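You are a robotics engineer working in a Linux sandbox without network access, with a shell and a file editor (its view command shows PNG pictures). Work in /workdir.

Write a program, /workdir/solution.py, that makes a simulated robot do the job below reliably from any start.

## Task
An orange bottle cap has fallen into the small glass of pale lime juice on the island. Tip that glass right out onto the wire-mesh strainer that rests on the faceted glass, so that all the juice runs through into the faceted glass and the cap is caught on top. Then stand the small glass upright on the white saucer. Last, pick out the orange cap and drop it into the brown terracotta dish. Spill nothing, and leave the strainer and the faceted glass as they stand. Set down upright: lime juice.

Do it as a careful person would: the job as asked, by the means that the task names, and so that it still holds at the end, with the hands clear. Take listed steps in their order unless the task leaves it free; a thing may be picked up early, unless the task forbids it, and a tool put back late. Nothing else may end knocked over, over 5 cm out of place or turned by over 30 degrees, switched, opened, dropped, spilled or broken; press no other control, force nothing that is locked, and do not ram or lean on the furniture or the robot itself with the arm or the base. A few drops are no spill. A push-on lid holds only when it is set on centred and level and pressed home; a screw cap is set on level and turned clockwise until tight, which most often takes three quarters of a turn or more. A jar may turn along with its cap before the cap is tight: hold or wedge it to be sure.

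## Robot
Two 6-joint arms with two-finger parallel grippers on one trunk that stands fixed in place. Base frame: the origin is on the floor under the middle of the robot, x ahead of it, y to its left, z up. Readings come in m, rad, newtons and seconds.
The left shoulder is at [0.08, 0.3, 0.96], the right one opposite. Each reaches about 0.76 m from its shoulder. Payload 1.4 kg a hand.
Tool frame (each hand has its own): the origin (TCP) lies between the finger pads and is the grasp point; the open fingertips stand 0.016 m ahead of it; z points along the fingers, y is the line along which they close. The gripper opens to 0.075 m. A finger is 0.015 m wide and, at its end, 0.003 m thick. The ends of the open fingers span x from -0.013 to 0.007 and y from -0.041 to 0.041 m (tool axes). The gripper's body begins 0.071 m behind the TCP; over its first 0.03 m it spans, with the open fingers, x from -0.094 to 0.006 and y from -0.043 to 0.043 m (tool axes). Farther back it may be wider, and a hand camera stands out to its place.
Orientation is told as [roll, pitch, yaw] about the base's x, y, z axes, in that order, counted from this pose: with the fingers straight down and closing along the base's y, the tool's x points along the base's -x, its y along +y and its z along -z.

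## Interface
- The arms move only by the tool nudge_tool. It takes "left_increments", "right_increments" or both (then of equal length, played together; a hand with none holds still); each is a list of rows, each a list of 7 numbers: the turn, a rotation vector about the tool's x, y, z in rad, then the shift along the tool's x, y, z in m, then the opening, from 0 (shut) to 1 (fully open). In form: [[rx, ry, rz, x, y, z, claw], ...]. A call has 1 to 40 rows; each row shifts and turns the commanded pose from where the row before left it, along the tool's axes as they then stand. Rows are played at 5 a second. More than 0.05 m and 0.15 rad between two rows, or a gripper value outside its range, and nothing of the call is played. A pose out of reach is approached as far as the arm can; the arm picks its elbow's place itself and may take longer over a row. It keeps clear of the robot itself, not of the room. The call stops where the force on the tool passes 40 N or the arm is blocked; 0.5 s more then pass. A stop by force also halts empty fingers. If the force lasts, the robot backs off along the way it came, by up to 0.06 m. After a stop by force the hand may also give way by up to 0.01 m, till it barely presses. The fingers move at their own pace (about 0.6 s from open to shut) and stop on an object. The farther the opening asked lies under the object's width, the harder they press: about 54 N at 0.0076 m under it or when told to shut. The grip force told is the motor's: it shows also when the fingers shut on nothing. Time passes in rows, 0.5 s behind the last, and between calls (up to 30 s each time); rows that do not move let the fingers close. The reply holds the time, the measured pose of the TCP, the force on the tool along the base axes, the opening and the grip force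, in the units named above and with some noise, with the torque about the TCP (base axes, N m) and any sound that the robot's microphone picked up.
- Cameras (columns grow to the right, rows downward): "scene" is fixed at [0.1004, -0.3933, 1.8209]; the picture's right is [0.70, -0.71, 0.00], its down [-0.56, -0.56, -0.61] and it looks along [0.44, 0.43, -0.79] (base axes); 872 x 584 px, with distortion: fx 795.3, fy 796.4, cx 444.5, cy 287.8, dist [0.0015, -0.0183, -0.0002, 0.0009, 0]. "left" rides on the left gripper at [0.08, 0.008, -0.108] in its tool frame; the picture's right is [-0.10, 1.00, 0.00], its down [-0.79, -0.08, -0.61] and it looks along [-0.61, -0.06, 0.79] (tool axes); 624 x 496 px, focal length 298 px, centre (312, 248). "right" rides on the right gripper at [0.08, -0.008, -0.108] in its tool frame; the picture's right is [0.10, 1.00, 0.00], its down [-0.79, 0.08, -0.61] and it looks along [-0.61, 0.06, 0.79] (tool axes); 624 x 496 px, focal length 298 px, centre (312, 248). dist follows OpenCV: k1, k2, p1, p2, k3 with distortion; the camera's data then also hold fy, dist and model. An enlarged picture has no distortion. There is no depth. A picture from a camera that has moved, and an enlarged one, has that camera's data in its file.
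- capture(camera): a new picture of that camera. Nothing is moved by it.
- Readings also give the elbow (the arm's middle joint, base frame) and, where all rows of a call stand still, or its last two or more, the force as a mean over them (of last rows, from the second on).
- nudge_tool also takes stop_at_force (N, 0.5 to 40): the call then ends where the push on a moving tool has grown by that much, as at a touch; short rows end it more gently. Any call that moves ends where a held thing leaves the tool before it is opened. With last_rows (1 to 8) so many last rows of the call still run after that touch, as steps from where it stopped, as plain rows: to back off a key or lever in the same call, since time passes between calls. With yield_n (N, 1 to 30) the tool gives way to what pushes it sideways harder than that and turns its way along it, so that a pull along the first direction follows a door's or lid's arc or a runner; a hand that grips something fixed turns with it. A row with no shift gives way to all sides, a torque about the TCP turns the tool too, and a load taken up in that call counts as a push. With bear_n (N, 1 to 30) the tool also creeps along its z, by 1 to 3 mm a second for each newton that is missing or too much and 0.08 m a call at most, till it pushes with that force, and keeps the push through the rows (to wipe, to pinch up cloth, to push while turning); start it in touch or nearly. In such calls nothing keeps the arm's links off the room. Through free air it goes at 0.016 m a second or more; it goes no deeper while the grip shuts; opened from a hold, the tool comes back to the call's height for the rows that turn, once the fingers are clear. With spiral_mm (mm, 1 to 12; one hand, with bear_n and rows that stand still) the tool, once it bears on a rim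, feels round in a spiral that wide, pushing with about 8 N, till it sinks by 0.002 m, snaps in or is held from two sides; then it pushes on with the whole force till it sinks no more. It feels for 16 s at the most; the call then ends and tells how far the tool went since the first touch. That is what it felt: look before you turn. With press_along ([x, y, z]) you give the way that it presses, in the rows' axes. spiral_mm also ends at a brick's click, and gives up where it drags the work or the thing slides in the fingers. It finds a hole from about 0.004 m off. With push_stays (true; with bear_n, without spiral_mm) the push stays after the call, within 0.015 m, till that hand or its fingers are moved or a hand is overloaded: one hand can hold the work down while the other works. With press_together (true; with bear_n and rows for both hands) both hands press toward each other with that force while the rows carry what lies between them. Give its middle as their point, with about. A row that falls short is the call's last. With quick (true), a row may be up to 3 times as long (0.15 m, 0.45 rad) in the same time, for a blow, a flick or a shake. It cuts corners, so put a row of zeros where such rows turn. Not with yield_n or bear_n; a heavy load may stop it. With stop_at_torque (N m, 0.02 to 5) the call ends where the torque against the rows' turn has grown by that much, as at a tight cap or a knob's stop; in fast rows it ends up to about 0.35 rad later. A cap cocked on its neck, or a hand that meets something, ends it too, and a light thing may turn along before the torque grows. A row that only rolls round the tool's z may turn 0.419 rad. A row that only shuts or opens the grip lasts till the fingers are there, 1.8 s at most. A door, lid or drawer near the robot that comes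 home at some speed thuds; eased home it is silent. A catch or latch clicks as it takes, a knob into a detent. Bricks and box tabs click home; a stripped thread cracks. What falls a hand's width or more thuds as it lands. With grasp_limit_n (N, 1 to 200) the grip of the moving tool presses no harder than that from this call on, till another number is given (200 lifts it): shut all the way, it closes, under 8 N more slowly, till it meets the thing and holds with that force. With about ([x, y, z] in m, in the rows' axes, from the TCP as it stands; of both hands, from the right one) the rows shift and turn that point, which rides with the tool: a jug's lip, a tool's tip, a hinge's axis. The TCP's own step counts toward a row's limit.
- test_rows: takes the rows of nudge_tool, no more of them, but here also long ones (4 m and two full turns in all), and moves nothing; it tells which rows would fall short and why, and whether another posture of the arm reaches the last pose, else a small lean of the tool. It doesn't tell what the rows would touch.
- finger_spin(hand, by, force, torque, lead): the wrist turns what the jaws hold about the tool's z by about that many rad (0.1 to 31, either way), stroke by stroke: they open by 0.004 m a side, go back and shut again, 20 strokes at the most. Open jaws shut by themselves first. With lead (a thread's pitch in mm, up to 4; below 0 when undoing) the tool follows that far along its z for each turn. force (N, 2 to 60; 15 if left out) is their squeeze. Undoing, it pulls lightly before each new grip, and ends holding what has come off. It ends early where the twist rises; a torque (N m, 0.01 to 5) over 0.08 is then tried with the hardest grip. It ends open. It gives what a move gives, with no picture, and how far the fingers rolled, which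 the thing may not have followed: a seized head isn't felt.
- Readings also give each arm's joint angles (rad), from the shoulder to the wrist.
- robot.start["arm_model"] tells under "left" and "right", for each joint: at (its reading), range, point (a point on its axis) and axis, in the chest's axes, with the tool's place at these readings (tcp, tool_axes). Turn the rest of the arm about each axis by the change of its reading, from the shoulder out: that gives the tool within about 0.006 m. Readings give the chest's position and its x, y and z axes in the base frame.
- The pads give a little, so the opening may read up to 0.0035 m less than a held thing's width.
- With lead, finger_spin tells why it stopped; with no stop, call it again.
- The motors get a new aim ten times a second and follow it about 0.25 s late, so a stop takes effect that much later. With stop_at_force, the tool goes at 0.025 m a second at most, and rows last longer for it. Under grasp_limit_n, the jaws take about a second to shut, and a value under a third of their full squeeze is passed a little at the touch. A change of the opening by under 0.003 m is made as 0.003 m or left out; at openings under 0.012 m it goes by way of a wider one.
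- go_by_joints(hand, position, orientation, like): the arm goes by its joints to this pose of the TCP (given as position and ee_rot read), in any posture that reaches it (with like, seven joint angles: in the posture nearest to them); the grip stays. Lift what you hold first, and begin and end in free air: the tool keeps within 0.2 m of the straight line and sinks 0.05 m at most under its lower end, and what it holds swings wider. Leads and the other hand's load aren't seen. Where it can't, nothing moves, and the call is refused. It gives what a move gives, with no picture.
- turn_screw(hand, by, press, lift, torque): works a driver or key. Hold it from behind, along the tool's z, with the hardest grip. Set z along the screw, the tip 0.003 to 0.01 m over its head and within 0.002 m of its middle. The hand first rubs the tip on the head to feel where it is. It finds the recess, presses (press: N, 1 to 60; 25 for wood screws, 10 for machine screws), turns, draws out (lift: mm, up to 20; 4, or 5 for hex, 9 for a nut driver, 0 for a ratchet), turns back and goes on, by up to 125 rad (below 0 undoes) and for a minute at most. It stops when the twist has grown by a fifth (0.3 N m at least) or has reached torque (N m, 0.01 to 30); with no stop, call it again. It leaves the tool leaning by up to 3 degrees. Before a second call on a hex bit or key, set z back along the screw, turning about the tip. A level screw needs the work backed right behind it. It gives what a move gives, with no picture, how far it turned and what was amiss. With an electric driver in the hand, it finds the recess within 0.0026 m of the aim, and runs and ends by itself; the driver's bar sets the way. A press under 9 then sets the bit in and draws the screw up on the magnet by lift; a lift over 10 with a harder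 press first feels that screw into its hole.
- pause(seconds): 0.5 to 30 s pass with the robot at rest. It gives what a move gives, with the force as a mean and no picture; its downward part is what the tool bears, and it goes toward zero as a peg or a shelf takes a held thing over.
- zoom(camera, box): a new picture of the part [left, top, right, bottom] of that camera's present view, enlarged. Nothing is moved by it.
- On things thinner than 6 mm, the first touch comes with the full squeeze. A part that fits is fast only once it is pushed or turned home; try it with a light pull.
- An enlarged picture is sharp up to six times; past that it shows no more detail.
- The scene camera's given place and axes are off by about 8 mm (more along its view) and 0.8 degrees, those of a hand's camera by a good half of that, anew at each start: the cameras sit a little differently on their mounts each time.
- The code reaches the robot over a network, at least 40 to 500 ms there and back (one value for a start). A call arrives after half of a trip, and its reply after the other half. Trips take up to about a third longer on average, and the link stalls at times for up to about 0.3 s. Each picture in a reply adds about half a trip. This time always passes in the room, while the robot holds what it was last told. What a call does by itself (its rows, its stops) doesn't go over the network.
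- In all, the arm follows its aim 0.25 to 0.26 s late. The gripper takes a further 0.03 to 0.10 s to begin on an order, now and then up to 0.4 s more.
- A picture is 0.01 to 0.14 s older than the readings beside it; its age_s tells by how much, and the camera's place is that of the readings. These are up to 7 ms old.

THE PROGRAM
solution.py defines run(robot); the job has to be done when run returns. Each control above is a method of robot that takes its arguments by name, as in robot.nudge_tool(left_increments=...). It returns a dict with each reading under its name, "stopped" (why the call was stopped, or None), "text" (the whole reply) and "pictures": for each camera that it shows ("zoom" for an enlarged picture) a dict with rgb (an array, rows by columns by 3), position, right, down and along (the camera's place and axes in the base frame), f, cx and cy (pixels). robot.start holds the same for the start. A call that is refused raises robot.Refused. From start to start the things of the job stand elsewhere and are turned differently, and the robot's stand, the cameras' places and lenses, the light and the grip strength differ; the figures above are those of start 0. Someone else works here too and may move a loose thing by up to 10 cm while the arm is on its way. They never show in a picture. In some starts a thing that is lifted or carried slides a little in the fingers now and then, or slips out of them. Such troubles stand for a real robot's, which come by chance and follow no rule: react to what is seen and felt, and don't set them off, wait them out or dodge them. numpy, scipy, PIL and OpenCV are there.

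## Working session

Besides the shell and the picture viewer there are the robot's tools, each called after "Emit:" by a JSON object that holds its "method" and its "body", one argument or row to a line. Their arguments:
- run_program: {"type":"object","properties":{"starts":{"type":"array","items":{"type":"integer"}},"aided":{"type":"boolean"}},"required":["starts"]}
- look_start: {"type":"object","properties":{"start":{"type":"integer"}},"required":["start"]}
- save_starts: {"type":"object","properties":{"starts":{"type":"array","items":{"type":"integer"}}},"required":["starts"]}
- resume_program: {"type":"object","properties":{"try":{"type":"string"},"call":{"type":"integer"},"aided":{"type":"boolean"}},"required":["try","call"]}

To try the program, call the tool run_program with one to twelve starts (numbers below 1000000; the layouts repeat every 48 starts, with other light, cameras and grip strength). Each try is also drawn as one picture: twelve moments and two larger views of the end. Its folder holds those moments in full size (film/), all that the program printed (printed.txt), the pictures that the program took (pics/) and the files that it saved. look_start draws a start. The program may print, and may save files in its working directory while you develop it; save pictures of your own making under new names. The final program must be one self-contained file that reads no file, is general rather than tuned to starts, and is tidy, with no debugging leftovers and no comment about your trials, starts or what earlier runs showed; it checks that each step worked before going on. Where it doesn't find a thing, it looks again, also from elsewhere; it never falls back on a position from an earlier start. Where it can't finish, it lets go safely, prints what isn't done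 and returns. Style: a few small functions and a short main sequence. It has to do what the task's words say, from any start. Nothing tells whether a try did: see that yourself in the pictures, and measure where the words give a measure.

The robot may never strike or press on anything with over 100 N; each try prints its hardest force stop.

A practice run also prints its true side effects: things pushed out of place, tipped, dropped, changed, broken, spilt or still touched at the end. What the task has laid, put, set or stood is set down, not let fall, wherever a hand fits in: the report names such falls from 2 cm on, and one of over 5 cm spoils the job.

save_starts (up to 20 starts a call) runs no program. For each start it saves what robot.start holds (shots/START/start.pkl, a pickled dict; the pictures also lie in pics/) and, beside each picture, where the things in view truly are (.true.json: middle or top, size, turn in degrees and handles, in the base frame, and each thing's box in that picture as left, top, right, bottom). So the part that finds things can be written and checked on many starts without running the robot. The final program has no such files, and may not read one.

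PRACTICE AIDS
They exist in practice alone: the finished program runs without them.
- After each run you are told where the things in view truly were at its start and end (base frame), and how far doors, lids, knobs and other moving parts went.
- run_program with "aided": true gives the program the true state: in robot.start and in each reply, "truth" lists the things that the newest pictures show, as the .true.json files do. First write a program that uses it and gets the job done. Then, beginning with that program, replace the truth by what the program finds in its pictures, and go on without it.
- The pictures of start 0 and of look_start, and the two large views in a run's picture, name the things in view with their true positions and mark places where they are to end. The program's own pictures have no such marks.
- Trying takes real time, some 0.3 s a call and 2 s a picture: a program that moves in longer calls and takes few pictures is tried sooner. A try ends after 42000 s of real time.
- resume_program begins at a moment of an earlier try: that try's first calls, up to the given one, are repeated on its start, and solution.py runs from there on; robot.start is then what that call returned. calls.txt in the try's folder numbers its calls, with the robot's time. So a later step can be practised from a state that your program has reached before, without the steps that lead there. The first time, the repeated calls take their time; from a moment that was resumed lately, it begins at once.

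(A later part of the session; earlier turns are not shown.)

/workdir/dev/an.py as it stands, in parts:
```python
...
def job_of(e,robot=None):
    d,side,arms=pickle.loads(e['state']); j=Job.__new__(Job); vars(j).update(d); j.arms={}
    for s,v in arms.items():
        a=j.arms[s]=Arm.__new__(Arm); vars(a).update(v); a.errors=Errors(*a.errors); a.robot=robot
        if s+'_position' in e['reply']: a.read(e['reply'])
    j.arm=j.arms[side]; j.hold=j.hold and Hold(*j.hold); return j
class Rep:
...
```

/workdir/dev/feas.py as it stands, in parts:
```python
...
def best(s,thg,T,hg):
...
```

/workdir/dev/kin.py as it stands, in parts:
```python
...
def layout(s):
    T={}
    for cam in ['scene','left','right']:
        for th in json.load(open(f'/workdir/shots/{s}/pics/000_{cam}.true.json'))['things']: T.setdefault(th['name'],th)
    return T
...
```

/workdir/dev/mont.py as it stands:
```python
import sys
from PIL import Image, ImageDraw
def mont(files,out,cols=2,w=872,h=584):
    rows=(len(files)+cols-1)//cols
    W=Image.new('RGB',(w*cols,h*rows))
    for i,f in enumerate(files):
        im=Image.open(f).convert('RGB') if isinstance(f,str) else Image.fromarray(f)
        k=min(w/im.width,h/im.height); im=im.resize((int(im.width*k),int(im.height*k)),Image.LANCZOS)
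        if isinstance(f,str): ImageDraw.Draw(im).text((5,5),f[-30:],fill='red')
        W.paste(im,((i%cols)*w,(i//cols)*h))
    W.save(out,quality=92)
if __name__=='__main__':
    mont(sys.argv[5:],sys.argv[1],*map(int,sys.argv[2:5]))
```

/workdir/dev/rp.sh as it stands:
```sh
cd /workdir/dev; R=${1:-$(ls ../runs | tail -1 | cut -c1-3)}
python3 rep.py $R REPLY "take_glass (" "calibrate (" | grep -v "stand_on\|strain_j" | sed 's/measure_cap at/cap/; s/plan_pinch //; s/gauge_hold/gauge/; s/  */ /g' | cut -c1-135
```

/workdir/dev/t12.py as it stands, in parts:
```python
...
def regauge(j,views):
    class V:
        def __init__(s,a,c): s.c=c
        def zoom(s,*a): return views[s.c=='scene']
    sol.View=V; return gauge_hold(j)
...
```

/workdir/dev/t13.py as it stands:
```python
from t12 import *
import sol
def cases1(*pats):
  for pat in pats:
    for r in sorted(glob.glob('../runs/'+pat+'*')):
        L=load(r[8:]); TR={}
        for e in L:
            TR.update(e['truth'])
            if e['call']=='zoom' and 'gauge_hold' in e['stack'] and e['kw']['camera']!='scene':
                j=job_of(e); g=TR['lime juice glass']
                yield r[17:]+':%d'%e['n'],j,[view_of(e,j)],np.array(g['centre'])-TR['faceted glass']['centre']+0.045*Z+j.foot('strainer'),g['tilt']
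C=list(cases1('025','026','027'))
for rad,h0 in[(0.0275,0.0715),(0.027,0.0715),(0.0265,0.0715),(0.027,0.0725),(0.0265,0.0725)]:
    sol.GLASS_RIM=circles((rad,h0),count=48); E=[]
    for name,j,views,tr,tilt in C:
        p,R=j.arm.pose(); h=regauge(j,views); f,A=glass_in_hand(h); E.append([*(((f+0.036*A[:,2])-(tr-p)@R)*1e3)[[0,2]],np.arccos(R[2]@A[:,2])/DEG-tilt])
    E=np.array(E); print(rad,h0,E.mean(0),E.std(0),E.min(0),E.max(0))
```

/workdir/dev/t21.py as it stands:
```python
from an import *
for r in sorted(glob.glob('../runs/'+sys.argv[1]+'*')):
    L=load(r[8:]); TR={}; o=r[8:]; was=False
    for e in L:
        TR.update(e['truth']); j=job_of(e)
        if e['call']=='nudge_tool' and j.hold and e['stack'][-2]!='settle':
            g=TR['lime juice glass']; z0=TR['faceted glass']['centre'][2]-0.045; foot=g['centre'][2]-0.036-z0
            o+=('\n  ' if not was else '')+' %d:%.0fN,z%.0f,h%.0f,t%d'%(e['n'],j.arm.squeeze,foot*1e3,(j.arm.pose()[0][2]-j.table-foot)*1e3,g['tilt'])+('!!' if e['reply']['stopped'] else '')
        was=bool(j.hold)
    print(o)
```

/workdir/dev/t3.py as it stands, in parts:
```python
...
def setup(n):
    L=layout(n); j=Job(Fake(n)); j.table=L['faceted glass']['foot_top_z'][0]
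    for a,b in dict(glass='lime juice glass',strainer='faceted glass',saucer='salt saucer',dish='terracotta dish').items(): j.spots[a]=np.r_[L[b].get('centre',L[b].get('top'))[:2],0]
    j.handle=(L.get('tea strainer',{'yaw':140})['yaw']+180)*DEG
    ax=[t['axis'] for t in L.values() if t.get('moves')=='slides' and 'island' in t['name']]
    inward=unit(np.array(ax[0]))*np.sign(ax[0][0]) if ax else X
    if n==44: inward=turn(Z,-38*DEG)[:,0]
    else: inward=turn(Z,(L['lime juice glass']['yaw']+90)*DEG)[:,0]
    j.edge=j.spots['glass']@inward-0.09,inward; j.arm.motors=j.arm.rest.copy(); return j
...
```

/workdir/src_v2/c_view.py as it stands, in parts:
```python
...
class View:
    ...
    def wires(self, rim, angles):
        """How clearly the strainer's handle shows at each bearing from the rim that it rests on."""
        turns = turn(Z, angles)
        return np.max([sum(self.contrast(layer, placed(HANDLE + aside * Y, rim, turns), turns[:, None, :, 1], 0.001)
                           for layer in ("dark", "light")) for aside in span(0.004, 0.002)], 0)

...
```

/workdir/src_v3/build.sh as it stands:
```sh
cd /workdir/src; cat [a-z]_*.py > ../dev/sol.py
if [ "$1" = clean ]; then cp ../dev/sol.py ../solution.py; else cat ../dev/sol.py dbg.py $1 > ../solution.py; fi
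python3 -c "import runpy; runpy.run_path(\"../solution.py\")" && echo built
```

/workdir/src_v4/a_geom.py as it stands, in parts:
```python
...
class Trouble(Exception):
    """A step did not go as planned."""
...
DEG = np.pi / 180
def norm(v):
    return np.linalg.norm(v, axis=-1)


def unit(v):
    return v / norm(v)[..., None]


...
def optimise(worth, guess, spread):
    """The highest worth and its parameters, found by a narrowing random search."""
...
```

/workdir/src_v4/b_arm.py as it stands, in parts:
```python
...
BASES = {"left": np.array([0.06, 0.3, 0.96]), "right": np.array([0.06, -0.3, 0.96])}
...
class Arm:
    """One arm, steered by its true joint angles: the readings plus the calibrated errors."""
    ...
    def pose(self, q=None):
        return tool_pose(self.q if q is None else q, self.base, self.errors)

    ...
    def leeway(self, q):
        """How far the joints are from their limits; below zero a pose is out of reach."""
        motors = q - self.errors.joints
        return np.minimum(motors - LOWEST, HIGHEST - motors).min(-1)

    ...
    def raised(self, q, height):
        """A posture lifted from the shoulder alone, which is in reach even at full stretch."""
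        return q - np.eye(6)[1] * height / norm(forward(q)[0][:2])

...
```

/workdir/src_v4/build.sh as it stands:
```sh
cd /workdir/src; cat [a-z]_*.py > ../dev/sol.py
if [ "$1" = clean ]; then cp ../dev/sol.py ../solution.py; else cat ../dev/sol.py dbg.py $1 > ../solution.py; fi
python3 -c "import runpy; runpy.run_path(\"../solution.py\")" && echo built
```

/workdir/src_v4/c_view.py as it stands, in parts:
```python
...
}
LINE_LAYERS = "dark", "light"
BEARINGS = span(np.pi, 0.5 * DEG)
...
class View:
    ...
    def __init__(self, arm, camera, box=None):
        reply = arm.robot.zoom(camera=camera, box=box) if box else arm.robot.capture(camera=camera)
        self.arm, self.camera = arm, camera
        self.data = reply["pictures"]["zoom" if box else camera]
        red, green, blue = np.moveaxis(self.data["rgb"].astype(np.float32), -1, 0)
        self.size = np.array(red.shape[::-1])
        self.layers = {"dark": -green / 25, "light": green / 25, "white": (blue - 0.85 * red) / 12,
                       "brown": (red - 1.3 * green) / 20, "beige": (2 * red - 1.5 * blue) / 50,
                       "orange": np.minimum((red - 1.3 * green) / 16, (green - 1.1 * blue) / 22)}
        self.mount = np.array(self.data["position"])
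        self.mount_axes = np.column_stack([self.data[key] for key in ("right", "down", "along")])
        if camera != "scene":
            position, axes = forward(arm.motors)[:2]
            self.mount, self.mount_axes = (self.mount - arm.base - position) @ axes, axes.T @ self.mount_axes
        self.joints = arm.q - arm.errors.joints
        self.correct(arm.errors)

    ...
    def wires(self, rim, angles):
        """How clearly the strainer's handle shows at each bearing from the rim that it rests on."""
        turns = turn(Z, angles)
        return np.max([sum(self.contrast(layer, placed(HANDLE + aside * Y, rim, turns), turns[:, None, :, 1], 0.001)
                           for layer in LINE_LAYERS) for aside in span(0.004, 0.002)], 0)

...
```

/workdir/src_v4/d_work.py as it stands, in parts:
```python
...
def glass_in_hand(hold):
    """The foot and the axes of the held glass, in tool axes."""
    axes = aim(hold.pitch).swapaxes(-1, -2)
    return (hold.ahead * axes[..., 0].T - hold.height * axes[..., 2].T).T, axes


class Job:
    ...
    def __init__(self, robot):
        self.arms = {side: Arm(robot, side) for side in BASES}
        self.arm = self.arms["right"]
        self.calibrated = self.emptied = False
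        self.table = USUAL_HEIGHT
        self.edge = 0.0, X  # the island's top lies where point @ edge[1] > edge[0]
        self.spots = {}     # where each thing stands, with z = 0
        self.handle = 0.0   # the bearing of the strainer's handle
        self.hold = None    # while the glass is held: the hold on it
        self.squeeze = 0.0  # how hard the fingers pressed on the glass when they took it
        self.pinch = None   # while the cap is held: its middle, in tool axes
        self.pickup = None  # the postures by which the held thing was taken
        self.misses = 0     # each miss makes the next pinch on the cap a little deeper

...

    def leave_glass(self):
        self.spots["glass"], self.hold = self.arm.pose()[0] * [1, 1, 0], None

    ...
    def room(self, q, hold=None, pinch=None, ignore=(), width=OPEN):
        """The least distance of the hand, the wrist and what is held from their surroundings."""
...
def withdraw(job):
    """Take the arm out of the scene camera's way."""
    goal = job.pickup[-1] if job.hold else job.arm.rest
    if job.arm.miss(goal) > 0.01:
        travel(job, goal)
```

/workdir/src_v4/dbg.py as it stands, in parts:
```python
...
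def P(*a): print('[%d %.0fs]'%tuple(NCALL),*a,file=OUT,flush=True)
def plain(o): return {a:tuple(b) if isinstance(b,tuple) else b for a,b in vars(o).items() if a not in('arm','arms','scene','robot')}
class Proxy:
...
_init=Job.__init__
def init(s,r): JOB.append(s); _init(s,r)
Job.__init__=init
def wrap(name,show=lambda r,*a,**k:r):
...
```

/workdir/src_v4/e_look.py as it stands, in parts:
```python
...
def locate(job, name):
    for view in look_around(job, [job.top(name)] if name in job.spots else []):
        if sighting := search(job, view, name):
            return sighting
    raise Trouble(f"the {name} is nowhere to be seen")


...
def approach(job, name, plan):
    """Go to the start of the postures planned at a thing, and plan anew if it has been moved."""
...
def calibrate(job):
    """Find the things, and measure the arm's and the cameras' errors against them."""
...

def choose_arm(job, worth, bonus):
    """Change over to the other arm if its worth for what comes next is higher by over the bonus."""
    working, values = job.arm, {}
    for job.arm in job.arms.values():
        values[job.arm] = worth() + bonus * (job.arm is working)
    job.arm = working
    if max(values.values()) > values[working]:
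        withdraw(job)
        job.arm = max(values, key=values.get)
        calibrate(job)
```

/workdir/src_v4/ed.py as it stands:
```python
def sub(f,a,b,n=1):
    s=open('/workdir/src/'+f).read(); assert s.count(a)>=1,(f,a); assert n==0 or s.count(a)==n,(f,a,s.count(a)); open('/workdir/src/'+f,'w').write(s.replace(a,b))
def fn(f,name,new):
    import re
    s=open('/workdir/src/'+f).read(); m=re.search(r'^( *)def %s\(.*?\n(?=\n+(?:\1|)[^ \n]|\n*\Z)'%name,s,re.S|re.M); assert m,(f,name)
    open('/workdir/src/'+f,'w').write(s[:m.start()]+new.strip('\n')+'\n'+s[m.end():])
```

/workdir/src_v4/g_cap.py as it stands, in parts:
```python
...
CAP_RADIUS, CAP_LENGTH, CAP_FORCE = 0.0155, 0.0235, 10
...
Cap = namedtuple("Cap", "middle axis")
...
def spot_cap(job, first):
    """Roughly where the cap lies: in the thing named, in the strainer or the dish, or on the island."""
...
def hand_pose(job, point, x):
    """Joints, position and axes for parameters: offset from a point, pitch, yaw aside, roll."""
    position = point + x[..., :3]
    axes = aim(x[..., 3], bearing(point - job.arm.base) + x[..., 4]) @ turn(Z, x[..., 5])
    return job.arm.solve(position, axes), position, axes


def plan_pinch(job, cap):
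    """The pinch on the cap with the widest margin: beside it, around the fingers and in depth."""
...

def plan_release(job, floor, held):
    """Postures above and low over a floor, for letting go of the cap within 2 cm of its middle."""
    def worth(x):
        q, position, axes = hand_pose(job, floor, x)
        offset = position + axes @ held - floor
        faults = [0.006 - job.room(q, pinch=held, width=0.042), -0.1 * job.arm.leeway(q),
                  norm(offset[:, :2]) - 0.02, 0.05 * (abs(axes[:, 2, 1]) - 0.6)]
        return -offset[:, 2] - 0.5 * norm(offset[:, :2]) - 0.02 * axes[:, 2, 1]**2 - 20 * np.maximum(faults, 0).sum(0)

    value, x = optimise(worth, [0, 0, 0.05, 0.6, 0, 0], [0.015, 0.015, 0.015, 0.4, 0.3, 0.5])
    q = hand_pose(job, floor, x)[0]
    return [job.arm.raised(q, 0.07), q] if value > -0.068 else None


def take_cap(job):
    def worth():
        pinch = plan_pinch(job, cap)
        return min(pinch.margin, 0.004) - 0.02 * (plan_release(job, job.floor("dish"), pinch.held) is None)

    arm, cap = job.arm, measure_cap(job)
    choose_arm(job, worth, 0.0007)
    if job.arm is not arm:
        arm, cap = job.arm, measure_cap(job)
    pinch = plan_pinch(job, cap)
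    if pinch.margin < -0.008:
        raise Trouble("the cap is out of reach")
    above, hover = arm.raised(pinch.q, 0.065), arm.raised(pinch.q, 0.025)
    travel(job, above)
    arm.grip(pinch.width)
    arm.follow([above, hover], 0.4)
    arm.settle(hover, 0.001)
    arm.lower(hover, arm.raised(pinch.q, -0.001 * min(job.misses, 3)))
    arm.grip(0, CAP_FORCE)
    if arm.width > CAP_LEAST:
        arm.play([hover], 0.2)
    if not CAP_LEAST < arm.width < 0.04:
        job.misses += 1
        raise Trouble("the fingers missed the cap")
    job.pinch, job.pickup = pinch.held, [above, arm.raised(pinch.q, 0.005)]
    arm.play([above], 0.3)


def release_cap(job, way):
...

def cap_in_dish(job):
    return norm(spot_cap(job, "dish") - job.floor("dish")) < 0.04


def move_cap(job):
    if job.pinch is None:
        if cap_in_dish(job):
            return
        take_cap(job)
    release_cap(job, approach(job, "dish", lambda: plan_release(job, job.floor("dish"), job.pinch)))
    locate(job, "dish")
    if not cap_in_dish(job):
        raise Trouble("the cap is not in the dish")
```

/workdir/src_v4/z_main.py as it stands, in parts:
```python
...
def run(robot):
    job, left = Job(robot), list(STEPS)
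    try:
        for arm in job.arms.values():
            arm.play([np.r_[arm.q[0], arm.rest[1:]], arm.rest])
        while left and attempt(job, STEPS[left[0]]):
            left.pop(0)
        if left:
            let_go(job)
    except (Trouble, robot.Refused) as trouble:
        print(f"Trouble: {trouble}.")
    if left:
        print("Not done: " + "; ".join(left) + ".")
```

```bash
cd /workdir/dev; cat an8.py | head -12; python3 an8.py 034_start140 350 362 | cut -c1-130; python3 an8.py 034_start140 464 476 | cut -c1-130; sed -i 's/^    for name,j,views,tr,tilt in cases(.*/    from t13 import cases1\n    for name,j,views,tr,tilt in cases1(sys.argv[1]):/' t12.py; sed -i 's/^C=list(cases1/if __name__=="__main__": C=list(cases1/; s/^for rad,h0 in\[/for rad,h0 in (__name__=="__main__")*[/' t13.py; python3 t12.py 034_start140 140:53 140:91 140:181
```

```text
from an import *
def trace(run,a=0,b=9999):
    L=load(run); TR={}; F0=None
    for i,e in enumerate(L):
        TR.update(e['truth']); j=job_of(e); T=e['truth']
        if F0 is None and 'faceted glass' in TR: F0=np.array(TR['faceted glass']['centre'])-0.045*Z
        if not a<=e['n']<=b or e['call'] in('capture','zoom'): continue
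        p,R=j.arm.pose(); I=lambda v:','.join('%d'%x for x in (v*1e3).round())
        print(e['n'],e['stack'][-2][:6],'w%.1f'%(j.arm.width*1e3),'tcp',I(p-j.foot('strainer')),*['%s %s t%d y%d'%(k[:3],I(T[k]['centre']-F0),T[k]['tilt'],T[k]['yaw']) for k in('bottle cap','tea strainer','faceted glass') if k in T])
if __name__=='__main__': trace(sys.argv[1],*map(int,sys.argv[2:]))
350 follow w40.0 tcp -3,7,113 bot 9,-2,78 t90 y-127 tea 35,-35,92 t14 y136 fac 0,0,45 t0 y-164
351 settle w40.0 tcp -1,6,117 bot 9,-2,78 t90 y-127 tea 35,-35,92 t14 y136 fac 0,0,45 t0 y-164
352 settle w40.0 tcp -1,6,118 bot 9,-2,78 t90 y-127 tea 35,-35,92 t14 y136 fac 0,0,45 t0 y-164
353 settle w40.0 tcp -1,7,114 bot 9,-2,78 t90 y-127 tea 35,-35,92 t14 y136 fac 0,0,45 t0 y-164
354 settle w40.0 tcp 0,7,114 bot 9,-2,78 t90 y-127 tea 35,-35,92 t14 y136 fac 0,0,45 t0 y-164
355 settle w40.0 tcp -2,8,114 bot 9,-2,78 t90 y-127 tea 35,-35,92 t14 y136 fac 0,0,45 t0 y-164
356 follow w40.0 tcp -2,6,104 bot 9,-2,78 t90 y-127 tea 35,-35,92 t14 y136 fac 0,0,45 t0 y-164
357 lower w40.0 tcp -2,8,103 bot 9,-2,78 t90 y-127 tea 35,-35,92 t14 y136 fac 0,0,45 t0 y-164
358 take_c w0.0 tcp -3,8,109 bot 9,-2,78 t90 y-127 tea 35,-35,92 t14 y136 fac 0,0,45 t0 y-164
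359 attemp w0.0 tcp -3,8,109 bot 9,-2,78 t90 y-127 tea 35,-35,92 t14 y136 fac 0,0,45 t0 y-164
360 recove w12.0 tcp -2,8,109 bot 9,-2,78 t90 y-127 tea 35,-35,92 t14 y136 fac 0,0,45 t0 y-164
361 recove w12.0 tcp -7,11,171 bot 9,-2,78 t90 y-127 tea 35,-35,92 t14 y136 fac 0,0,45 t0 y-164
362 recove w75.0 tcp -8,11,172 bot 9,-2,78 t90 y-127 tea 35,-35,92 t14 y136 fac 0,0,45 t0 y-164
464 follow w37.0 tcp -7,8,98 bot 1,-2,78 t89 y-118 tea 38,-25,92 t15 y139 fac 0,0,45 t0 y-164
465 lower w37.0 tcp -5,8,99 bot 2,-2,78 t89 y-117 tea 39,-26,92 t15 y140 fac 0,0,45 t0 y-164
466 take_c w0.0 tcp -5,6,105 bot 3,-2,77 t90 y-120 tea 39,-28,92 t14 y141 fac 0,0,45 t0 y-164
467 attemp w0.0 tcp -5,6,105 bot 3,-2,77 t90 y-120 tea 39,-28,92 t14 y141 fac 0,0,45 t0 y-164
468 recove w12.0 tcp -5,6,105 bot 4,-1,77 t90 y-120 tea 39,-28,92 t14 y141 fac 0,0,45 t0 y-164
469 recove w12.0 tcp -11,10,153 bot 3,-2,77 t90 y-120 tea 39,-28,92 t14 y141 fac 0,0,45 t0 y-164
470 recove w75.0 tcp -12,10,156 bot 3,-2,77 t90 y-120 tea 39,-28,92 t14 y141 fac 0,0,45 t0 y-164
471 travel w75.0 tcp -463,594,225 bot 3,-2,77 t90 y-120 fac 0,0,45 t0 y-164
```

View /tmp/m.jpg

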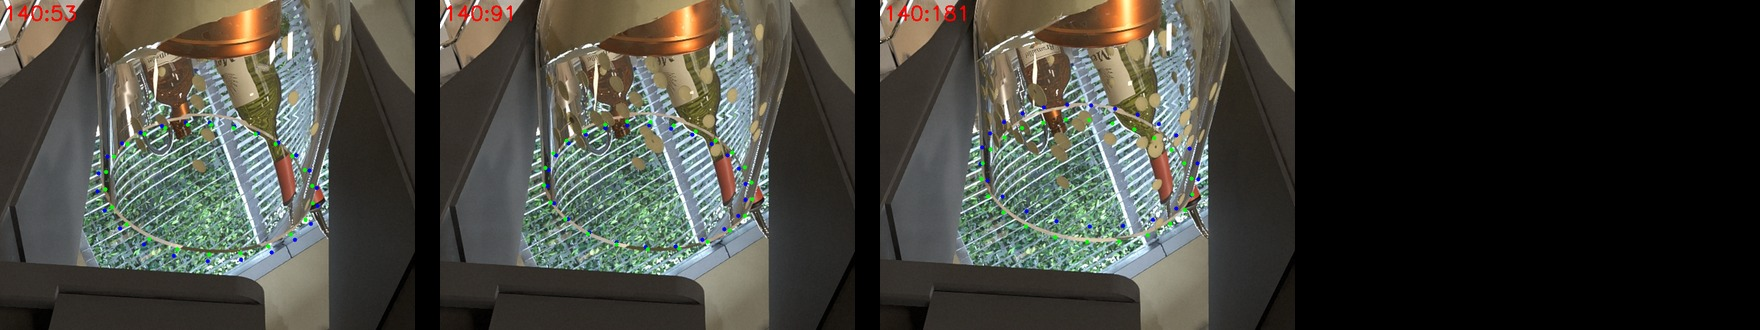

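```bash
cd /workdir/src && python3 - <<'E'
from ed import *
sub('c_view.py','LINE_LAYERS = "dark", "light"','LINE_LAYERS = "dark", "light", "warm"')
sub('c_view.py','for layer in LINE_LAYERS)','for layer in ("dark", "light"))')
sub('c_view.py','''        self.layers = {"dark": -green / 25, "light": green / 25, "white": (blue - 0.85 * red) / 12,
                       "brown": (red - 1.3 * green) / 20, "beige": (2 * red - 1.5 * blue) / 50,
''','''        self.layers = {"dark": -green / 25, "light": green / 25, "warm": (red - blue) / 10,
                       "white": (blue - 0.85 * red) / 12, "brown": (red - 1.3 * green) / 20,
                       "beige": (2 * red - 1.5 * blue) / 50,
''')
fn('g_cap.py','plan_release','''
def plan_release(job, floor, held, across=Z):
    """Postures above and low over a floor, for letting go of the cap within 2 cm of its middle,
    if possible with the fingers closing across a given direction."""
    def worth(x):
        q, position, axes = hand_pose(job, floor, x)
        offset, closing = position + axes @ held - floor, axes[..., 1]
        faults = [0.006 - job.room(q, pinch=held, width=0.042), -0.1 * job.arm.leeway(q),
                  norm(offset[:, :2]) - 0.02, 0.05 * (abs(closing[:, 2]) - 0.6)]
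        askew = 0.01 * closing[:, 2]**2 + 0.02 * (closing @ across)**2
        return -offset[:, 2] - 0.5 * norm(offset[:, :2]) - askew - 20 * np.maximum(faults, 0).sum(0)

    value, x = optimise(worth, [0, 0, 0.05, 0.6, 0, 0], [0.015, 0.015, 0.015, 0.4, 0.3, 0.5])
    q = hand_pose(job, floor, x)[0]
    return [job.arm.raised(q, 0.07), q] if value > -0.07 else None


def cap_worth(job, cap):
    """The margin of the arm's pinch. An arm that is short of the dish can only turn the cap for the other."""
    pinch = plan_pinch(job, cap)
    if plan_release(job, job.floor("dish"), pinch.held) is not None:
        return min(pinch.margin, 0.004)
    job.swap_arms()
    middle = job.floor("strainer") + CAP_RADIUS * Z
    turned = plan_pinch(job, Cap(middle, unit(np.cross(middle - job.arm.base, Z))))
    job.swap_arms()
    return min(pinch.margin, turned.margin, 0.004) - 0.0025
''')
sub('g_cap.py','''    def worth():
        pinch = plan_pinch(job, cap)
        return min(pinch.margin, 0.004) - 0.02 * (plan_release(job, job.floor("dish"), pinch.held) is None)

''','')
sub('g_cap.py','choose_arm(job, worth, 0.0007)','choose_arm(job, lambda: cap_worth(job, cap), 0 if job.misses else 0.0007)')
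fn('g_cap.py','move_cap','''
def move_cap(job):
    def to_dish():
        return plan_release(job, job.floor("dish"), job.pinch)

    def back_crosswise():
        floor = job.floor("strainer")
        return plan_release(job, floor, job.pinch, unit(floor - job.other_arm.base))

    for _ in range(4):
        if job.pinch is None:
            if norm(spot_cap(job, "dish") - job.floor("dish")) < 0.04:
                return
            take_cap(job)
        name, plan = ("dish", to_dish) if to_dish() else ("strainer", back_crosswise)
        release_cap(job, approach(job, name, plan))
        locate(job, name)
    raise Trouble("the cap is not in the dish")
''')
sub('g_cap.py','''def cap_in_dish(job):
    return norm(spot_cap(job, "dish") - job.floor("dish")) < 0.04


''','')
sub('d_work.py','''        self.arms = {side: Arm(robot, side) for side in BASES}
        self.arm = self.arms["right"]
''','''        self.arm, self.other_arm = Arm(robot, "right"), Arm(robot, "left")
''')
sub('d_work.py','''    def leave_glass(self):''','''    def swap_arms(self):
        self.arm, self.other_arm = self.other_arm, self.arm

    def leave_glass(self):''')
fn('e_look.py','choose_arm','''
def choose_arm(job, worth, bonus):
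    """Change over to the other arm if its worth for what comes next is higher by over the bonus."""
    job.swap_arms()
    other = worth()
    job.swap_arms()
    if other > worth() + bonus:
        withdraw(job)
        job.swap_arms()
        calibrate(job)
''')
sub('z_main.py','for arm in job.arms.values():','for arm in job.other_arm, job.arm:')
sub('dbg.py',"('arm','arms',","('arm','arms','other_arm',")
sub('dbg.py',"_init(s,r)\n","_init(s,r); s.arms={'left':s.other_arm,'right':s.arm}\n")
E
sh build.sh; cd ../dev; sed -i "s/j.arm=j.arms\[side\]; /j.arm=j.arms[side]; j.other_arm=j.arms['left' if side=='right' else 'right']; /" an.py; sed -i "s/j=Job(Fake(n)); /j=Job(Fake(n)); j.arms={'left':j.other_arm,'right':j.arm}; /" t3.py
cat > t23.py <<'E'
from t13 import *
C=list(cases1('026','027','028','034'))
for LL in [("dark","light"),("dark","light","warm"),("warm",)]:
    sol.LINE_LAYERS=LL; E=[]
    for name,j,views,tr,tilt in C:
        p,R=j.arm.pose(); h=regauge(j,views); f,A=glass_in_hand(h); E.append([*(((f+0.036*A[:,2])-(tr-p)@R)*1e3)[[0,2]],np.arccos(R[2]@A[:,2])/DEG-tilt])
    E=np.array(E); print(LL,len(E),E.mean(0),E.std(0),[(c[0],e.round().tolist()) for c,e in zip(C,E) if norm(e[:2])>5.5])
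E
python3 t23.py
cat > t24.py <<'E'
from t3 import *
import os
def one(n):
    j=setup(n); m=j.floor('strainer')+CAP_RADIUS*Z; o=[]
    for j.arm in j.arms.values():
        r=unit((m-j.arm.base)*[1,1,0]); P=[plan_pinch(j,Cap(m-0.004*Z*(a is Z),a)) for a in (np.cross(r,Z),r,Z)]
        o.append([p.margin*1e3 for p in P]+[plan_release(j,j.floor('dish'),P[0].held) is not None])
    o=np.array(o); best=np.where(o[:,3:],o[:,:3],-99).max(0)
    return best[0],n,o.round(1).tolist()
N=sorted({tuple(np.round(layout(n)['faceted glass']['centre'][:2],2)):n for n in sorted(map(int,os.listdir('../shots')))[::-1]}.values())
with Pool(2) as p: R=sorted(p.map(one,N))
for r in R[:7]: print(*r[1:])
E
python3 t24.py
```

```text
built
('dark', 'light') 51 [-0.8 -0.1 -0.1] [3.5 2.5 2. ] [('118:54', [-8.0, 3.0, 1.0]), ('118:61', [-9.0, 5.0, 2.0]), ('139:55', [7.0, -4.0, 0.0]), ('139:64', [5.0, -4.0, 0.0]), ('140:53', [7.0, -6.0, -3.0]), ('140:91', [-6.0, 5.0, -2.0]), ('140:101', [1.0, 7.0, -9.0]), ('140:141', [5.0, -8.0, 3.0]), ('140:181', [7.0, -1.0, -3.0]), ('140:220', [6.0, -1.0, -3.0]), ('140:228', [6.0, -0.0, -4.0])]
('dark', 'light', 'warm') 51 [-0.9 -0.2  0.3] [3.1 1.8 1.3] [('70:61', [-6.0, 2.0, 3.0]), ('118:54', [-8.0, 3.0, 1.0]), ('140:91', [7.0, -4.0, -1.0]), ('140:141', [6.0, -3.0, -1.0]), ('140:220', [5.0, -3.0, -1.0])]
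('warm',) 51 [-0.6  0.   0.2] [3.8 2.9 1.8] [('52:68', [7.0, -5.0, -4.0]), ('67:52', [10.0, 15.0, 3.0]), ('70:79', [-6.0, 1.0, 3.0]), ('49:80', [-6.0, 2.0, 2.0]), ('50:80', [5.0, -4.0, -0.0]), ('50:88', [7.0, -3.0, -2.0]), ('51:72', [-5.0, 4.0, 3.0]), ('67:111', [-7.0, -0.0, 2.0]), ('118:54', [-9.0, 4.0, 1.0]), ('140:141', [6.0, -3.0, -1.0]), ('140:181', [5.0, -3.0, 0.0])]
140 [[2.5, -0.2, -3.3, 1.0], [4.1, 2.3, 1.3, 0.0]]
9 [[3.0, 0.4, -1.1, 1.0], [6.2, 3.0, 3.0, 0.0]]
43 [[3.0, 0.5, -1.0, 1.0], [2.8, 0.2, -1.4, 1.0]]
28 [[3.0, 1.1, -0.1, 1.0], [3.1, 0.5, -1.0, 1.0]]
2 [[3.0, 0.8, -0.6, 1.0], [3.7, 1.2, -0.0, 1.0]]
120 [[2.2, -0.3, -2.2, 1.0], [3.9, 1.5, 0.2, 1.0]]
24 [[3.9, 1.4, 0.2, 1.0], [2.7, 0.1, -1.7, 1.0]]/workdir/dev/sol.py:1021: RuntimeWarning: invalid value encountered in arccos
  skew, beside = np.arccos(abs(axes[..., 1] @ cap.axis)), np.clip(x[..., 6], 0.003, 0.008)
/workdir/dev/sol.py:1021: RuntimeWarning: invalid value encountered in arccos
  skew, beside = np.arccos(abs(axes[..., 1] @ cap.axis)), np.clip(x[..., 6], 0.003, 0.008)
```

```bash
cd /workdir/src && python3 - <<'E'
from ed import *
sub('g_cap.py','''        skew, beside = np.arccos(abs(axes[..., 1] @ cap.axis)), np.clip(x[..., 6], 0.003, 0.008)
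''','''        skew = np.arccos(np.minimum(abs(axes[..., 1] @ cap.axis), 1))
        beside = np.clip(x[..., 6], 0.003, 0.008)
''')
sub('g_cap.py','0 if job.misses else 0.0007)','0.0007 * (1 - job.misses))')
sub('g_cap.py','-0.001 * min(job.misses, 3)','-0.001 * job.misses')
sub('g_cap.py','job.misses += 1','job.misses = min(job.misses + 1, 3)')
E
sh build.sh; cd ../dev; python3 an.py 034_start71 148 163 | cut -c1-64;  python3 an.py 034_start46 95 125 | grep -v "w7" | cut -c1-64; python3 t21.py 034_start1[12] | cut -c1-250
```

```text
built
148 296s follow/play w75.0 G [  93 -346   36] tilt 0 cap [-3  6 
149 297s follow/play w75.0 G [  93 -346   36] tilt 0 cap [-3  6 
150 298s follow/play w75.0 G [  93 -346   36] tilt 0 cap [-3  6 
151 299s follow/play w75.0 G [  93 -346   36] tilt 0 cap [-3  6 
152 300s settle/play w75.0 G [  93 -346   36] tilt 0 cap [-3  6 
153 301s settle/play w75.0 G [  93 -346   36] tilt 0 cap [-3  6 
154 301s settle/play w75.0 G [  93 -346   36] tilt 0 cap [-3  6 
155 302s settle/play w75.0 G [  93 -346   36] tilt 0 cap [-3  6 
156 304s take_g/grip w56.3 G [  95 -353   36] tilt 0 cap [-3  6 
157 306s take_g/grip w56.3 G [  95 -353   36] tilt 0 cap [-3  6 
158 307s take_g/play w56.3 G [  91 -355   45] tilt 1 err [ 5 -4 
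159 308s settle/play w56.3 G [  92 -355   46] tilt 1 err [ 4 -4 
160 308s settle/play w56.3 G [  93 -353   47] tilt 1 err [ 5 -3 
161 309s settle/play w56.3 G [  94 -354   67] tilt 1 err [ 5 -5 
162 313s travel/play w55.9 G [ 189 -291   53] tilt 20 err [ 15 -
163 314s settle/play w55.9 G [ 190 -289   54] tilt 20 err [ 15 -
104 211s take_g/grip w57.5 G [  95 -163   36] tilt 0 cap [ 0 -4 
105 212s take_g/grip w57.5 G [  95 -163   36] tilt 0 cap [ 0 -4 
106 214s take_g/play w57.5 G [  87 -164   43] tilt 2 err [ 0  0 
107 214s settle/play w57.5 G [  91 -164   55] tilt 0 err [ 0  0 
108 216s settle/play w57.5 G [  92 -163   72] tilt 2 err [ 0  0 
109 219s travel/play w57.5 G [ 177 -218   81] tilt 21 err [ 2  2
110 220s settle/play w57.5 G [ 182 -219   66] tilt 21 err [ 2  2
113 223s follow/play w57.5 G [ 187 -219   48] tilt 22 err [ 2  2
114 224s settle/play w57.5 G [ 188 -220   46] tilt 22 err [ 3  2
115 225s settle/play w57.5 G [ 188 -221   46] tilt 22 err [ 3  1
034_start118
   43:23N,z5,h37,t3 45:22N,z3,h44,t6 48:22N,z119,h41,t12 52:22N,z103,h40,t29 55:22N,z115,h41,t12 56:23N,z121,h40,t18 59:22N,z104,h38,t38 62:22N,z100,h36,t53 63:22N,z102,h34,t66 64:22N,z100,h33,t78 65:22N,z105,h33,t90 66:22N,z109,h31,t98 67:22N,z113,h
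   100:22N,z16,h46,t1 104:22N,z40,h42,t1 109:22N,z7,h41,t1
034_start124
   70:23N,z2,h36,t3 72:23N,z14,h37,t1 74:23N,z123,h35,t19 78:23N,z106,h36,t39 81:23N,z99,h37,t55 82:23N,z98,h37,t68 83:23N,z97,h37,t80 84:23N,z104,h36,t92 85:23N,z106,h36,t100 86:23N,z107,h35,t110 87:23N,z110,h35,t120 88:23N,z115,h35,t130 90:23N,z148
   156:23N,z12,h44,t2 160:22N,z43,h41,t1 164:23N,z7,h42,t1
```

Emit:
{"method": "run_program", "body": {
  "starts": [140,120,100,101,102,103,104,105],
  "aided": true
}}

```text
start 140: the program ran to its end; ended at 482 s after 273 calls; force stops 0; side effects: none; picture: runs/035_start140/film.png
truly, at the start (base frame, m): lime juice glass middle [0.501, -0.258, 0.946], turned -128.0 degrees; faceted glass middle [0.65, -0.08, 0.955], turned -164.0 degrees; salt saucer top [0.555, -0.459, 0.916], turned -100.0 degrees; terracotta dish middle [0.811, 0.132, 0.93], turned 40.0 degrees; saucer middle [0.555, -0.459, 0.92], turned -100.0 degrees; lime half middle [0.502, -0.783, 0.941], turned -48.0 degrees; lime half middle [0.549, -0.748, 0.941], turned -128.0 degrees
truly, at the end (base frame, m): lime juice glass middle [0.556, -0.46, 0.952], turned -123.0 degrees; faceted glass middle [0.65, -0.08, 0.955], turned -164.0 degrees; salt saucer top [0.555, -0.459, 0.916], turned -100.0 degrees; bottle cap middle [0.81, 0.112, 0.935], turned 126.0 degrees; terracotta dish middle [0.811, 0.132, 0.93], turned 40.0 degrees; sponge middle [0.344, -0.847, 0.926]; saucer middle [0.555, -0.459, 0.92], turned -100.0 degrees; lime half middle [0.502, -0.783, 0.941], turned -48.0 degrees
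truly, parts that move: right middle island unit door turns from 0 (shut) to 108 (open) degrees: 0 at the start, 0 to 0 on the way, 0 at the end; right island unit drawer slides from 0 (shut) to 475 (open) mm: 0 at the start, 0 to 0 on the way, 0 at the end

start 120: the program ran to its end; ended at 326 s after 171 calls; force stops 0; side effects: none; picture: runs/035_start120/film.png
truly, at the start (base frame, m): lime juice glass middle [0.545, -0.276, 0.964], turned -89.0 degrees; faceted glass middle [0.665, -0.055, 0.973], turned 104.0 degrees; salt saucer top [0.693, -0.255, 0.934], turned 165.0 degrees; bottle cap middle [0.545, -0.276, 0.946], turned -89.0 degrees; terracotta dish middle [0.545, 0.193, 0.948], turned 169.0 degrees; saucer middle [0.693, -0.255, 0.938], turned 165.0 degrees; right middle island unit door middle [0.513, -0.22, 0.52], turned to 0.0 degrees (shut 0.0, open 108.0); tea strainer middle [0.63, -0.089, 1.019], turned 44.0 degrees
truly, at the end (base frame, m): lime juice glass middle [0.693, -0.254, 0.97], turned -88.0 degrees; faceted glass middle [0.665, -0.055, 0.973], turned 104.0 degrees; bottle cap middle [0.556, 0.206, 0.95], turned 34.0 degrees; terracotta dish middle [0.545, 0.193, 0.948], turned 169.0 degrees
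truly, parts that move: right middle island unit door turns from 0 (shut) to 108 (open) degrees: 0 at the start, 0 to 0 on the way, 0 at the end; top left island unit drawer slides from 0 (shut) to 475 (open) mm: 0 at the start, 0 to 0 on the way, 0 at the end

start 100: the program ran to its end; ended at 480 s after 235 calls; force stops 0; side effects: none; picture: runs/035_start100/film.png
truly, at the start (base frame, m): lime juice glass middle [0.565, -0.122, 0.947], turned -91.0 degrees; faceted glass middle [0.531, 0.121, 0.956], turned -100.0 degrees; salt saucer top [0.709, -0.236, 0.917], turned 6.0 degrees; bottle cap middle [0.565, -0.122, 0.929], turned -91.0 degrees; terracotta dish middle [0.539, 0.261, 0.931], turned -61.0 degrees; tea strainer middle [0.576, 0.138, 1.003], turned -160.0 degrees; saucer middle [0.709, -0.236, 0.921], turned 6.0 degrees; right island unit drawer middle [0.723, -0.506, 0.774], slid to 0.0 (shut 0.0, open 0.475)
truly, at the end (base frame, m): lime juice glass middle [0.708, -0.231, 0.953], turned -99.0 degrees; faceted glass middle [0.531, 0.121, 0.956], turned -100.0 degrees; bottle cap middle [0.535, 0.265, 0.933], turned 145.0 degrees; terracotta dish middle [0.539, 0.261, 0.931], turned -61.0 degrees
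truly, parts that move: right island unit drawer slides from 0 (shut) to 475 (open) mm: 0 at the start, 0 to 0 on the way, 0 at the end; right middle island unit door turns from 0 (shut) to 108 (open) degrees: 0 at the start, 0 to 0 on the way, 0 at the end
Trouble: the fingers slid up the glass.

start 101: the program ran to its end; ended at 273 s after 156 calls; force stops 0; side effects: none; picture: runs/035_start101/film.png
truly, at the start (base frame, m): lime juice glass middle [0.438, -0.275, 0.948], turned -95.0 degrees; faceted glass middle [0.451, 0.036, 0.957], turned 130.0 degrees; salt saucer top [0.592, -0.351, 0.919], turned 98.0 degrees; bottle cap middle [0.438, -0.275, 0.93], turned -95.0 degrees; terracotta dish middle [0.451, 0.223, 0.932], turned 6.0 degrees; tea strainer middle [0.434, -0.01, 1.004], turned 70.0 degrees; saucer middle [0.592, -0.351, 0.922], turned 98.0 degrees
truly, at the end (base frame, m): lime juice glass middle [0.591, -0.351, 0.955], turned -106.0 degrees; faceted glass middle [0.451, 0.036, 0.957], turned 130.0 degrees; bottle cap middle [0.458, 0.231, 0.93], turned 102.0 degrees; terracotta dish middle [0.451, 0.223, 0.932], turned 6.0 degrees
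truly, parts that move: right middle island unit door turns from 0 (shut) to 108 (open) degrees: 0 at the start, 0 to 0 on the way, 0 at the end; top left island unit drawer slides from 0 (shut) to 475 (open) mm: 0 at the start, 0 to 0 on the way, 0 at the end

start 102: the program ran to its end; ended at 290 s after 151 calls; force stops 0; side effects: none; picture: runs/035_start102/film.png
truly, at the start (base frame, m): lime juice glass middle [0.546, -0.239, 0.956], turned -88.0 degrees; faceted glass middle [0.513, -0.107, 0.965], turned -143.0 degrees; salt saucer top [0.723, -0.371, 0.926], turned -2.0 degrees; terracotta dish middle [0.644, 0.149, 0.94], turned 128.0 degrees; tea strainer middle [0.558, -0.126, 1.011], turned 157.0 degrees; saucer middle [0.723, -0.371, 0.93], turned -2.0 degrees; right middle island unit door middle [0.513, -0.184, 0.512], turned to 0.0 degrees (shut 0.0, open 108.0)
truly, at the end (base frame, m): lime juice glass middle [0.725, -0.373, 0.962], turned -107.0 degrees; faceted glass middle [0.513, -0.107, 0.965], turned -143.0 degrees; salt saucer top [0.723, -0.371, 0.926], turned -2.0 degrees; bottle cap middle [0.649, 0.159, 0.938], turned 77.0 degrees; terracotta dish middle [0.644, 0.149, 0.94], turned 128.0 degrees
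truly, parts that move: right middle island unit door turns from 0 (shut) to 108 (open) degrees: 0 at the start, 0 to 0 on the way, 0 at the end; right island unit drawer slides from 0 (shut) to 475 (open) mm: 0 at the start, 0 to 0 on the way, 0 at the end

start 103: the program ran to its end; ended at 391 s after 219 calls; force stops 0; side effects: none; picture: runs/035_start103/film.png
truly, at the start (base frame, m): lime juice glass middle [0.556, -0.275, 0.951], turned -88.0 degrees; faceted glass middle [0.571, -0.023, 0.96], turned -132.0 degrees; salt saucer top [0.683, -0.237, 0.921], turned 99.0 degrees; terracotta dish middle [0.618, 0.17, 0.935], turned -73.0 degrees; saucer middle [0.683, -0.237, 0.925], turned 99.0 degrees; tea strainer middle [0.618, -0.034, 1.006], turned 168.0 degrees; top left island unit drawer middle [0.701, 0.51, 0.778], slid to 0.0 (shut 0.0, open 0.475); right middle island unit door middle [0.523, -0.22, 0.507], turned to 0.0 degrees (shut 0.0, open 108.0)
truly, at the end (base frame, m): lime juice glass middle [0.681, -0.236, 0.957], turned -90.0 degrees; faceted glass middle [0.571, -0.023, 0.96], turned -132.0 degrees; salt saucer top [0.683, -0.237, 0.921], turned 99.0 degrees; bottle cap middle [0.604, 0.179, 0.937], turned 146.0 degrees; terracotta dish middle [0.618, 0.17, 0.935], turned -73.0 degrees
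truly, parts that move: top left island unit drawer slides from 0 (shut) to 475 (open) mm: 0 at the start, 0 to 0 on the way, 0 at the end; right middle island unit door turns from 0 (shut) to 108 (open) degrees: 0 at the start, 0 to 0 on the way, 0 at the end

start 104: the program ran to its end; ended at 289 s after 170 calls; force stops 0; side effects: none; picture: runs/035_start104/film.png
truly, at the start (base frame, m): lime juice glass middle [0.534, -0.251, 0.954], turned -90.0 degrees; faceted glass middle [0.608, -0.048, 0.963], turned -8.0 degrees; salt saucer top [0.706, -0.238, 0.924], turned -92.0 degrees; bottle cap middle [0.534, -0.251, 0.936], turned -90.0 degrees; terracotta dish middle [0.614, 0.23, 0.937], turned 76.0 degrees; saucer middle [0.706, -0.238, 0.928], turned -92.0 degrees; tea strainer middle [0.59, -0.003, 1.009], turned -69.0 degrees; right middle island unit door middle [0.503, -0.196, 0.51], turned to 0.0 degrees (shut 0.0, open 108.0)
truly, at the end (base frame, m): lime juice glass middle [0.706, -0.237, 0.96], turned -71.0 degrees; faceted glass middle [0.608, -0.048, 0.963], turned -8.0 degrees; salt saucer top [0.706, -0.238, 0.924], turned -92.0 degrees; bottle cap middle [0.628, 0.217, 0.935], turned 80.0 degrees; terracotta dish middle [0.614, 0.23, 0.937], turned 76.0 degrees
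truly, parts that move: right middle island unit door turns from 0 (shut) to 108 (open) degrees: 0 at the start, 0 to 0 on the way, 0 at the end; top left island unit drawer slides from 0 (shut) to 475 (open) mm: 0 at the start, 0 to 0 on the way, 0 at the end

start 105: the program ran to its end; ended at 2464 s after 1430 calls; force stops 0; side effects: none; picture: runs/035_start105/film.png
truly, at the start (base frame, m): lime juice glass middle [0.532, -0.257, 0.959], turned -90.0 degrees; faceted glass middle [0.564, -0.164, 0.968], turned -82.0 degrees; salt saucer top [0.702, -0.33, 0.929], turned 92.0 degrees; bottle cap middle [0.532, -0.257, 0.941], turned -90.0 degrees; terracotta dish middle [0.633, 0.253, 0.943], turned 30.0 degrees; tea strainer middle [0.603, -0.134, 1.014], turned -143.0 degrees; saucer middle [0.702, -0.33, 0.933], turned 92.0 degrees; right middle island unit door middle [0.5, -0.201, 0.515], turned to 0.0 degrees (shut 0.0, open 108.0)
truly, at the end (base frame, m): lime juice glass middle [0.705, -0.33, 0.965], turned -105.0 degrees; faceted glass middle [0.564, -0.164, 0.968], turned -82.0 degrees; salt saucer top [0.702, -0.33, 0.929], turned 92.0 degrees; bottle cap middle [0.569, -0.166, 0.996], turned -78.0 degrees; terracotta dish middle [0.633, 0.253, 0.943], turned 30.0 degrees
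truly, parts that move: right middle island unit door turns from 0 (shut) to 108 (open) degrees: 0 at the start, 0 to 0 on the way, 0 at the end
Trouble: the cap is not in the dish.
Trouble: the cap is not in the dish.
Trouble: the cap is not in the dish.
Trouble: the cap is not in the dish.
Trouble: the cap is not in the dish.
Trouble: the cap is not in the dish.
Trouble: the cap is not in the dish.
Trouble: the cap is not in the dish.
Not done: put the cap in the dish.
```

```bash
cd /workdir/dev; grep "measure_cap\|plan_pinch\|take_cap" ../runs/035_start105/dbg.txt | sed 's/ [0-9]*s\]/]/; s/  */ /g; s/measure_cap at/cap/; s/plan_pinch //' | uniq | cut -c1-88 | head -12;  grep -c "tilt 180\|tilt 0$\|tilt 17" ../runs/035_start105/dbg.txt; for r in ../runs/02[678]* ../runs/03[45]*; do grep -m1 measure_cap $r/dbg.txt | sed 's/.*tilt //'; done | tr '\n' ' '; python3 t21.py 035_start100 | cut -c1-120;  python3 an.py 034_start118 41 48 | cut -c1-66
```

```text
[137] cap [ 2.4 -7.4 80.8] axis 80 el 43 true [ 2. -7. 81.] axis 113 tilt 131
[137] left margin -1.6 w 43.9 held [ 9.1 -0. 16.4] pitch 19 tilt -1 skew 66
[137] right margin 2.1 w 38.1 held [ 7.1 -0. 15.8] pitch 46 tilt -6 skew 87
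[137] left margin 2.8 w 29.9 held [12. -0. 16.2] pitch 25 tilt 0 skew 0
[137] right margin 2.1 w 38.1 held [ 7.1 -0. 15.8] pitch 46 tilt -6 skew 87
[149] take_cap 0.0311
[177] cap [-0.6 1.9 75. ] axis 48 el 83 true [-1. 2. 73.] axis 23 tilt 180
[177] left margin -1.8 w 39.8 held [11.1 -0. 13.2] pitch 25 tilt 0 skew 83
[177] right margin 3.1 w 37.5 held [ 6.8 0. 15.1] pitch 57 tilt 3 skew 89
[177] left margin 2.9 w 29.7 held [12. -0. 16.2] pitch 25 tilt 0 skew 0
[177] right margin 3.1 w 37.5 held [ 6.8 0. 15.1] pitch 57 tilt 3 skew 89
[184] take_cap 0.0317
31
90 90 90 90 180 90 90 90 90 90 90 120 90 90 125 90 90 90 90 90 90 90 90 90 90 90 90 90 90 180 90 90 180 180 90 90 131 90 90 035_start100
   41:22N,z7,h34,t2 44:11N,z1,h59,t1
   71:21N,z4,h34,t2 73:21N,z21,h33,t0 75:21N,z127,h32,t20 76:20N,z129,h32,t21 80:21N,z113,h32,t41 83:21N,z100,h34,t55 84
   132:20N,z11,h44,t2 135:17N,z44,h40,t1 139:17N,z12,h39,t1
41 78s take_g/grip w57.7 G [ -91 -219   36] tilt 0 cap [ -91 -219 
42 79s take_g/grip w57.7 G [ -91 -219   36] tilt 0 cap [ -91 -219 
43 80s take_g/play w57.7 G [ -99 -220   41] tilt 3 err [ 0  3 -4] 
44 82s settle/play w57.7 G [ -96 -217   49] tilt 4 err [-2  4 -8] 
45 86s travel/play w57.6 G [-98 -83  39] tilt 6 err [ -3  -1 -11] 
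46 87s settle/play w57.6 G [-97 -82  44] tilt 7 err [ -2   0 -11] 
47 88s settle/play w57.5 G [-98 -82  62] tilt 13 err [ -3   0 -12]
48 97s travel/play w57.5 G [-33  43 155] tilt 12 err [-6  4 -6] -8
```

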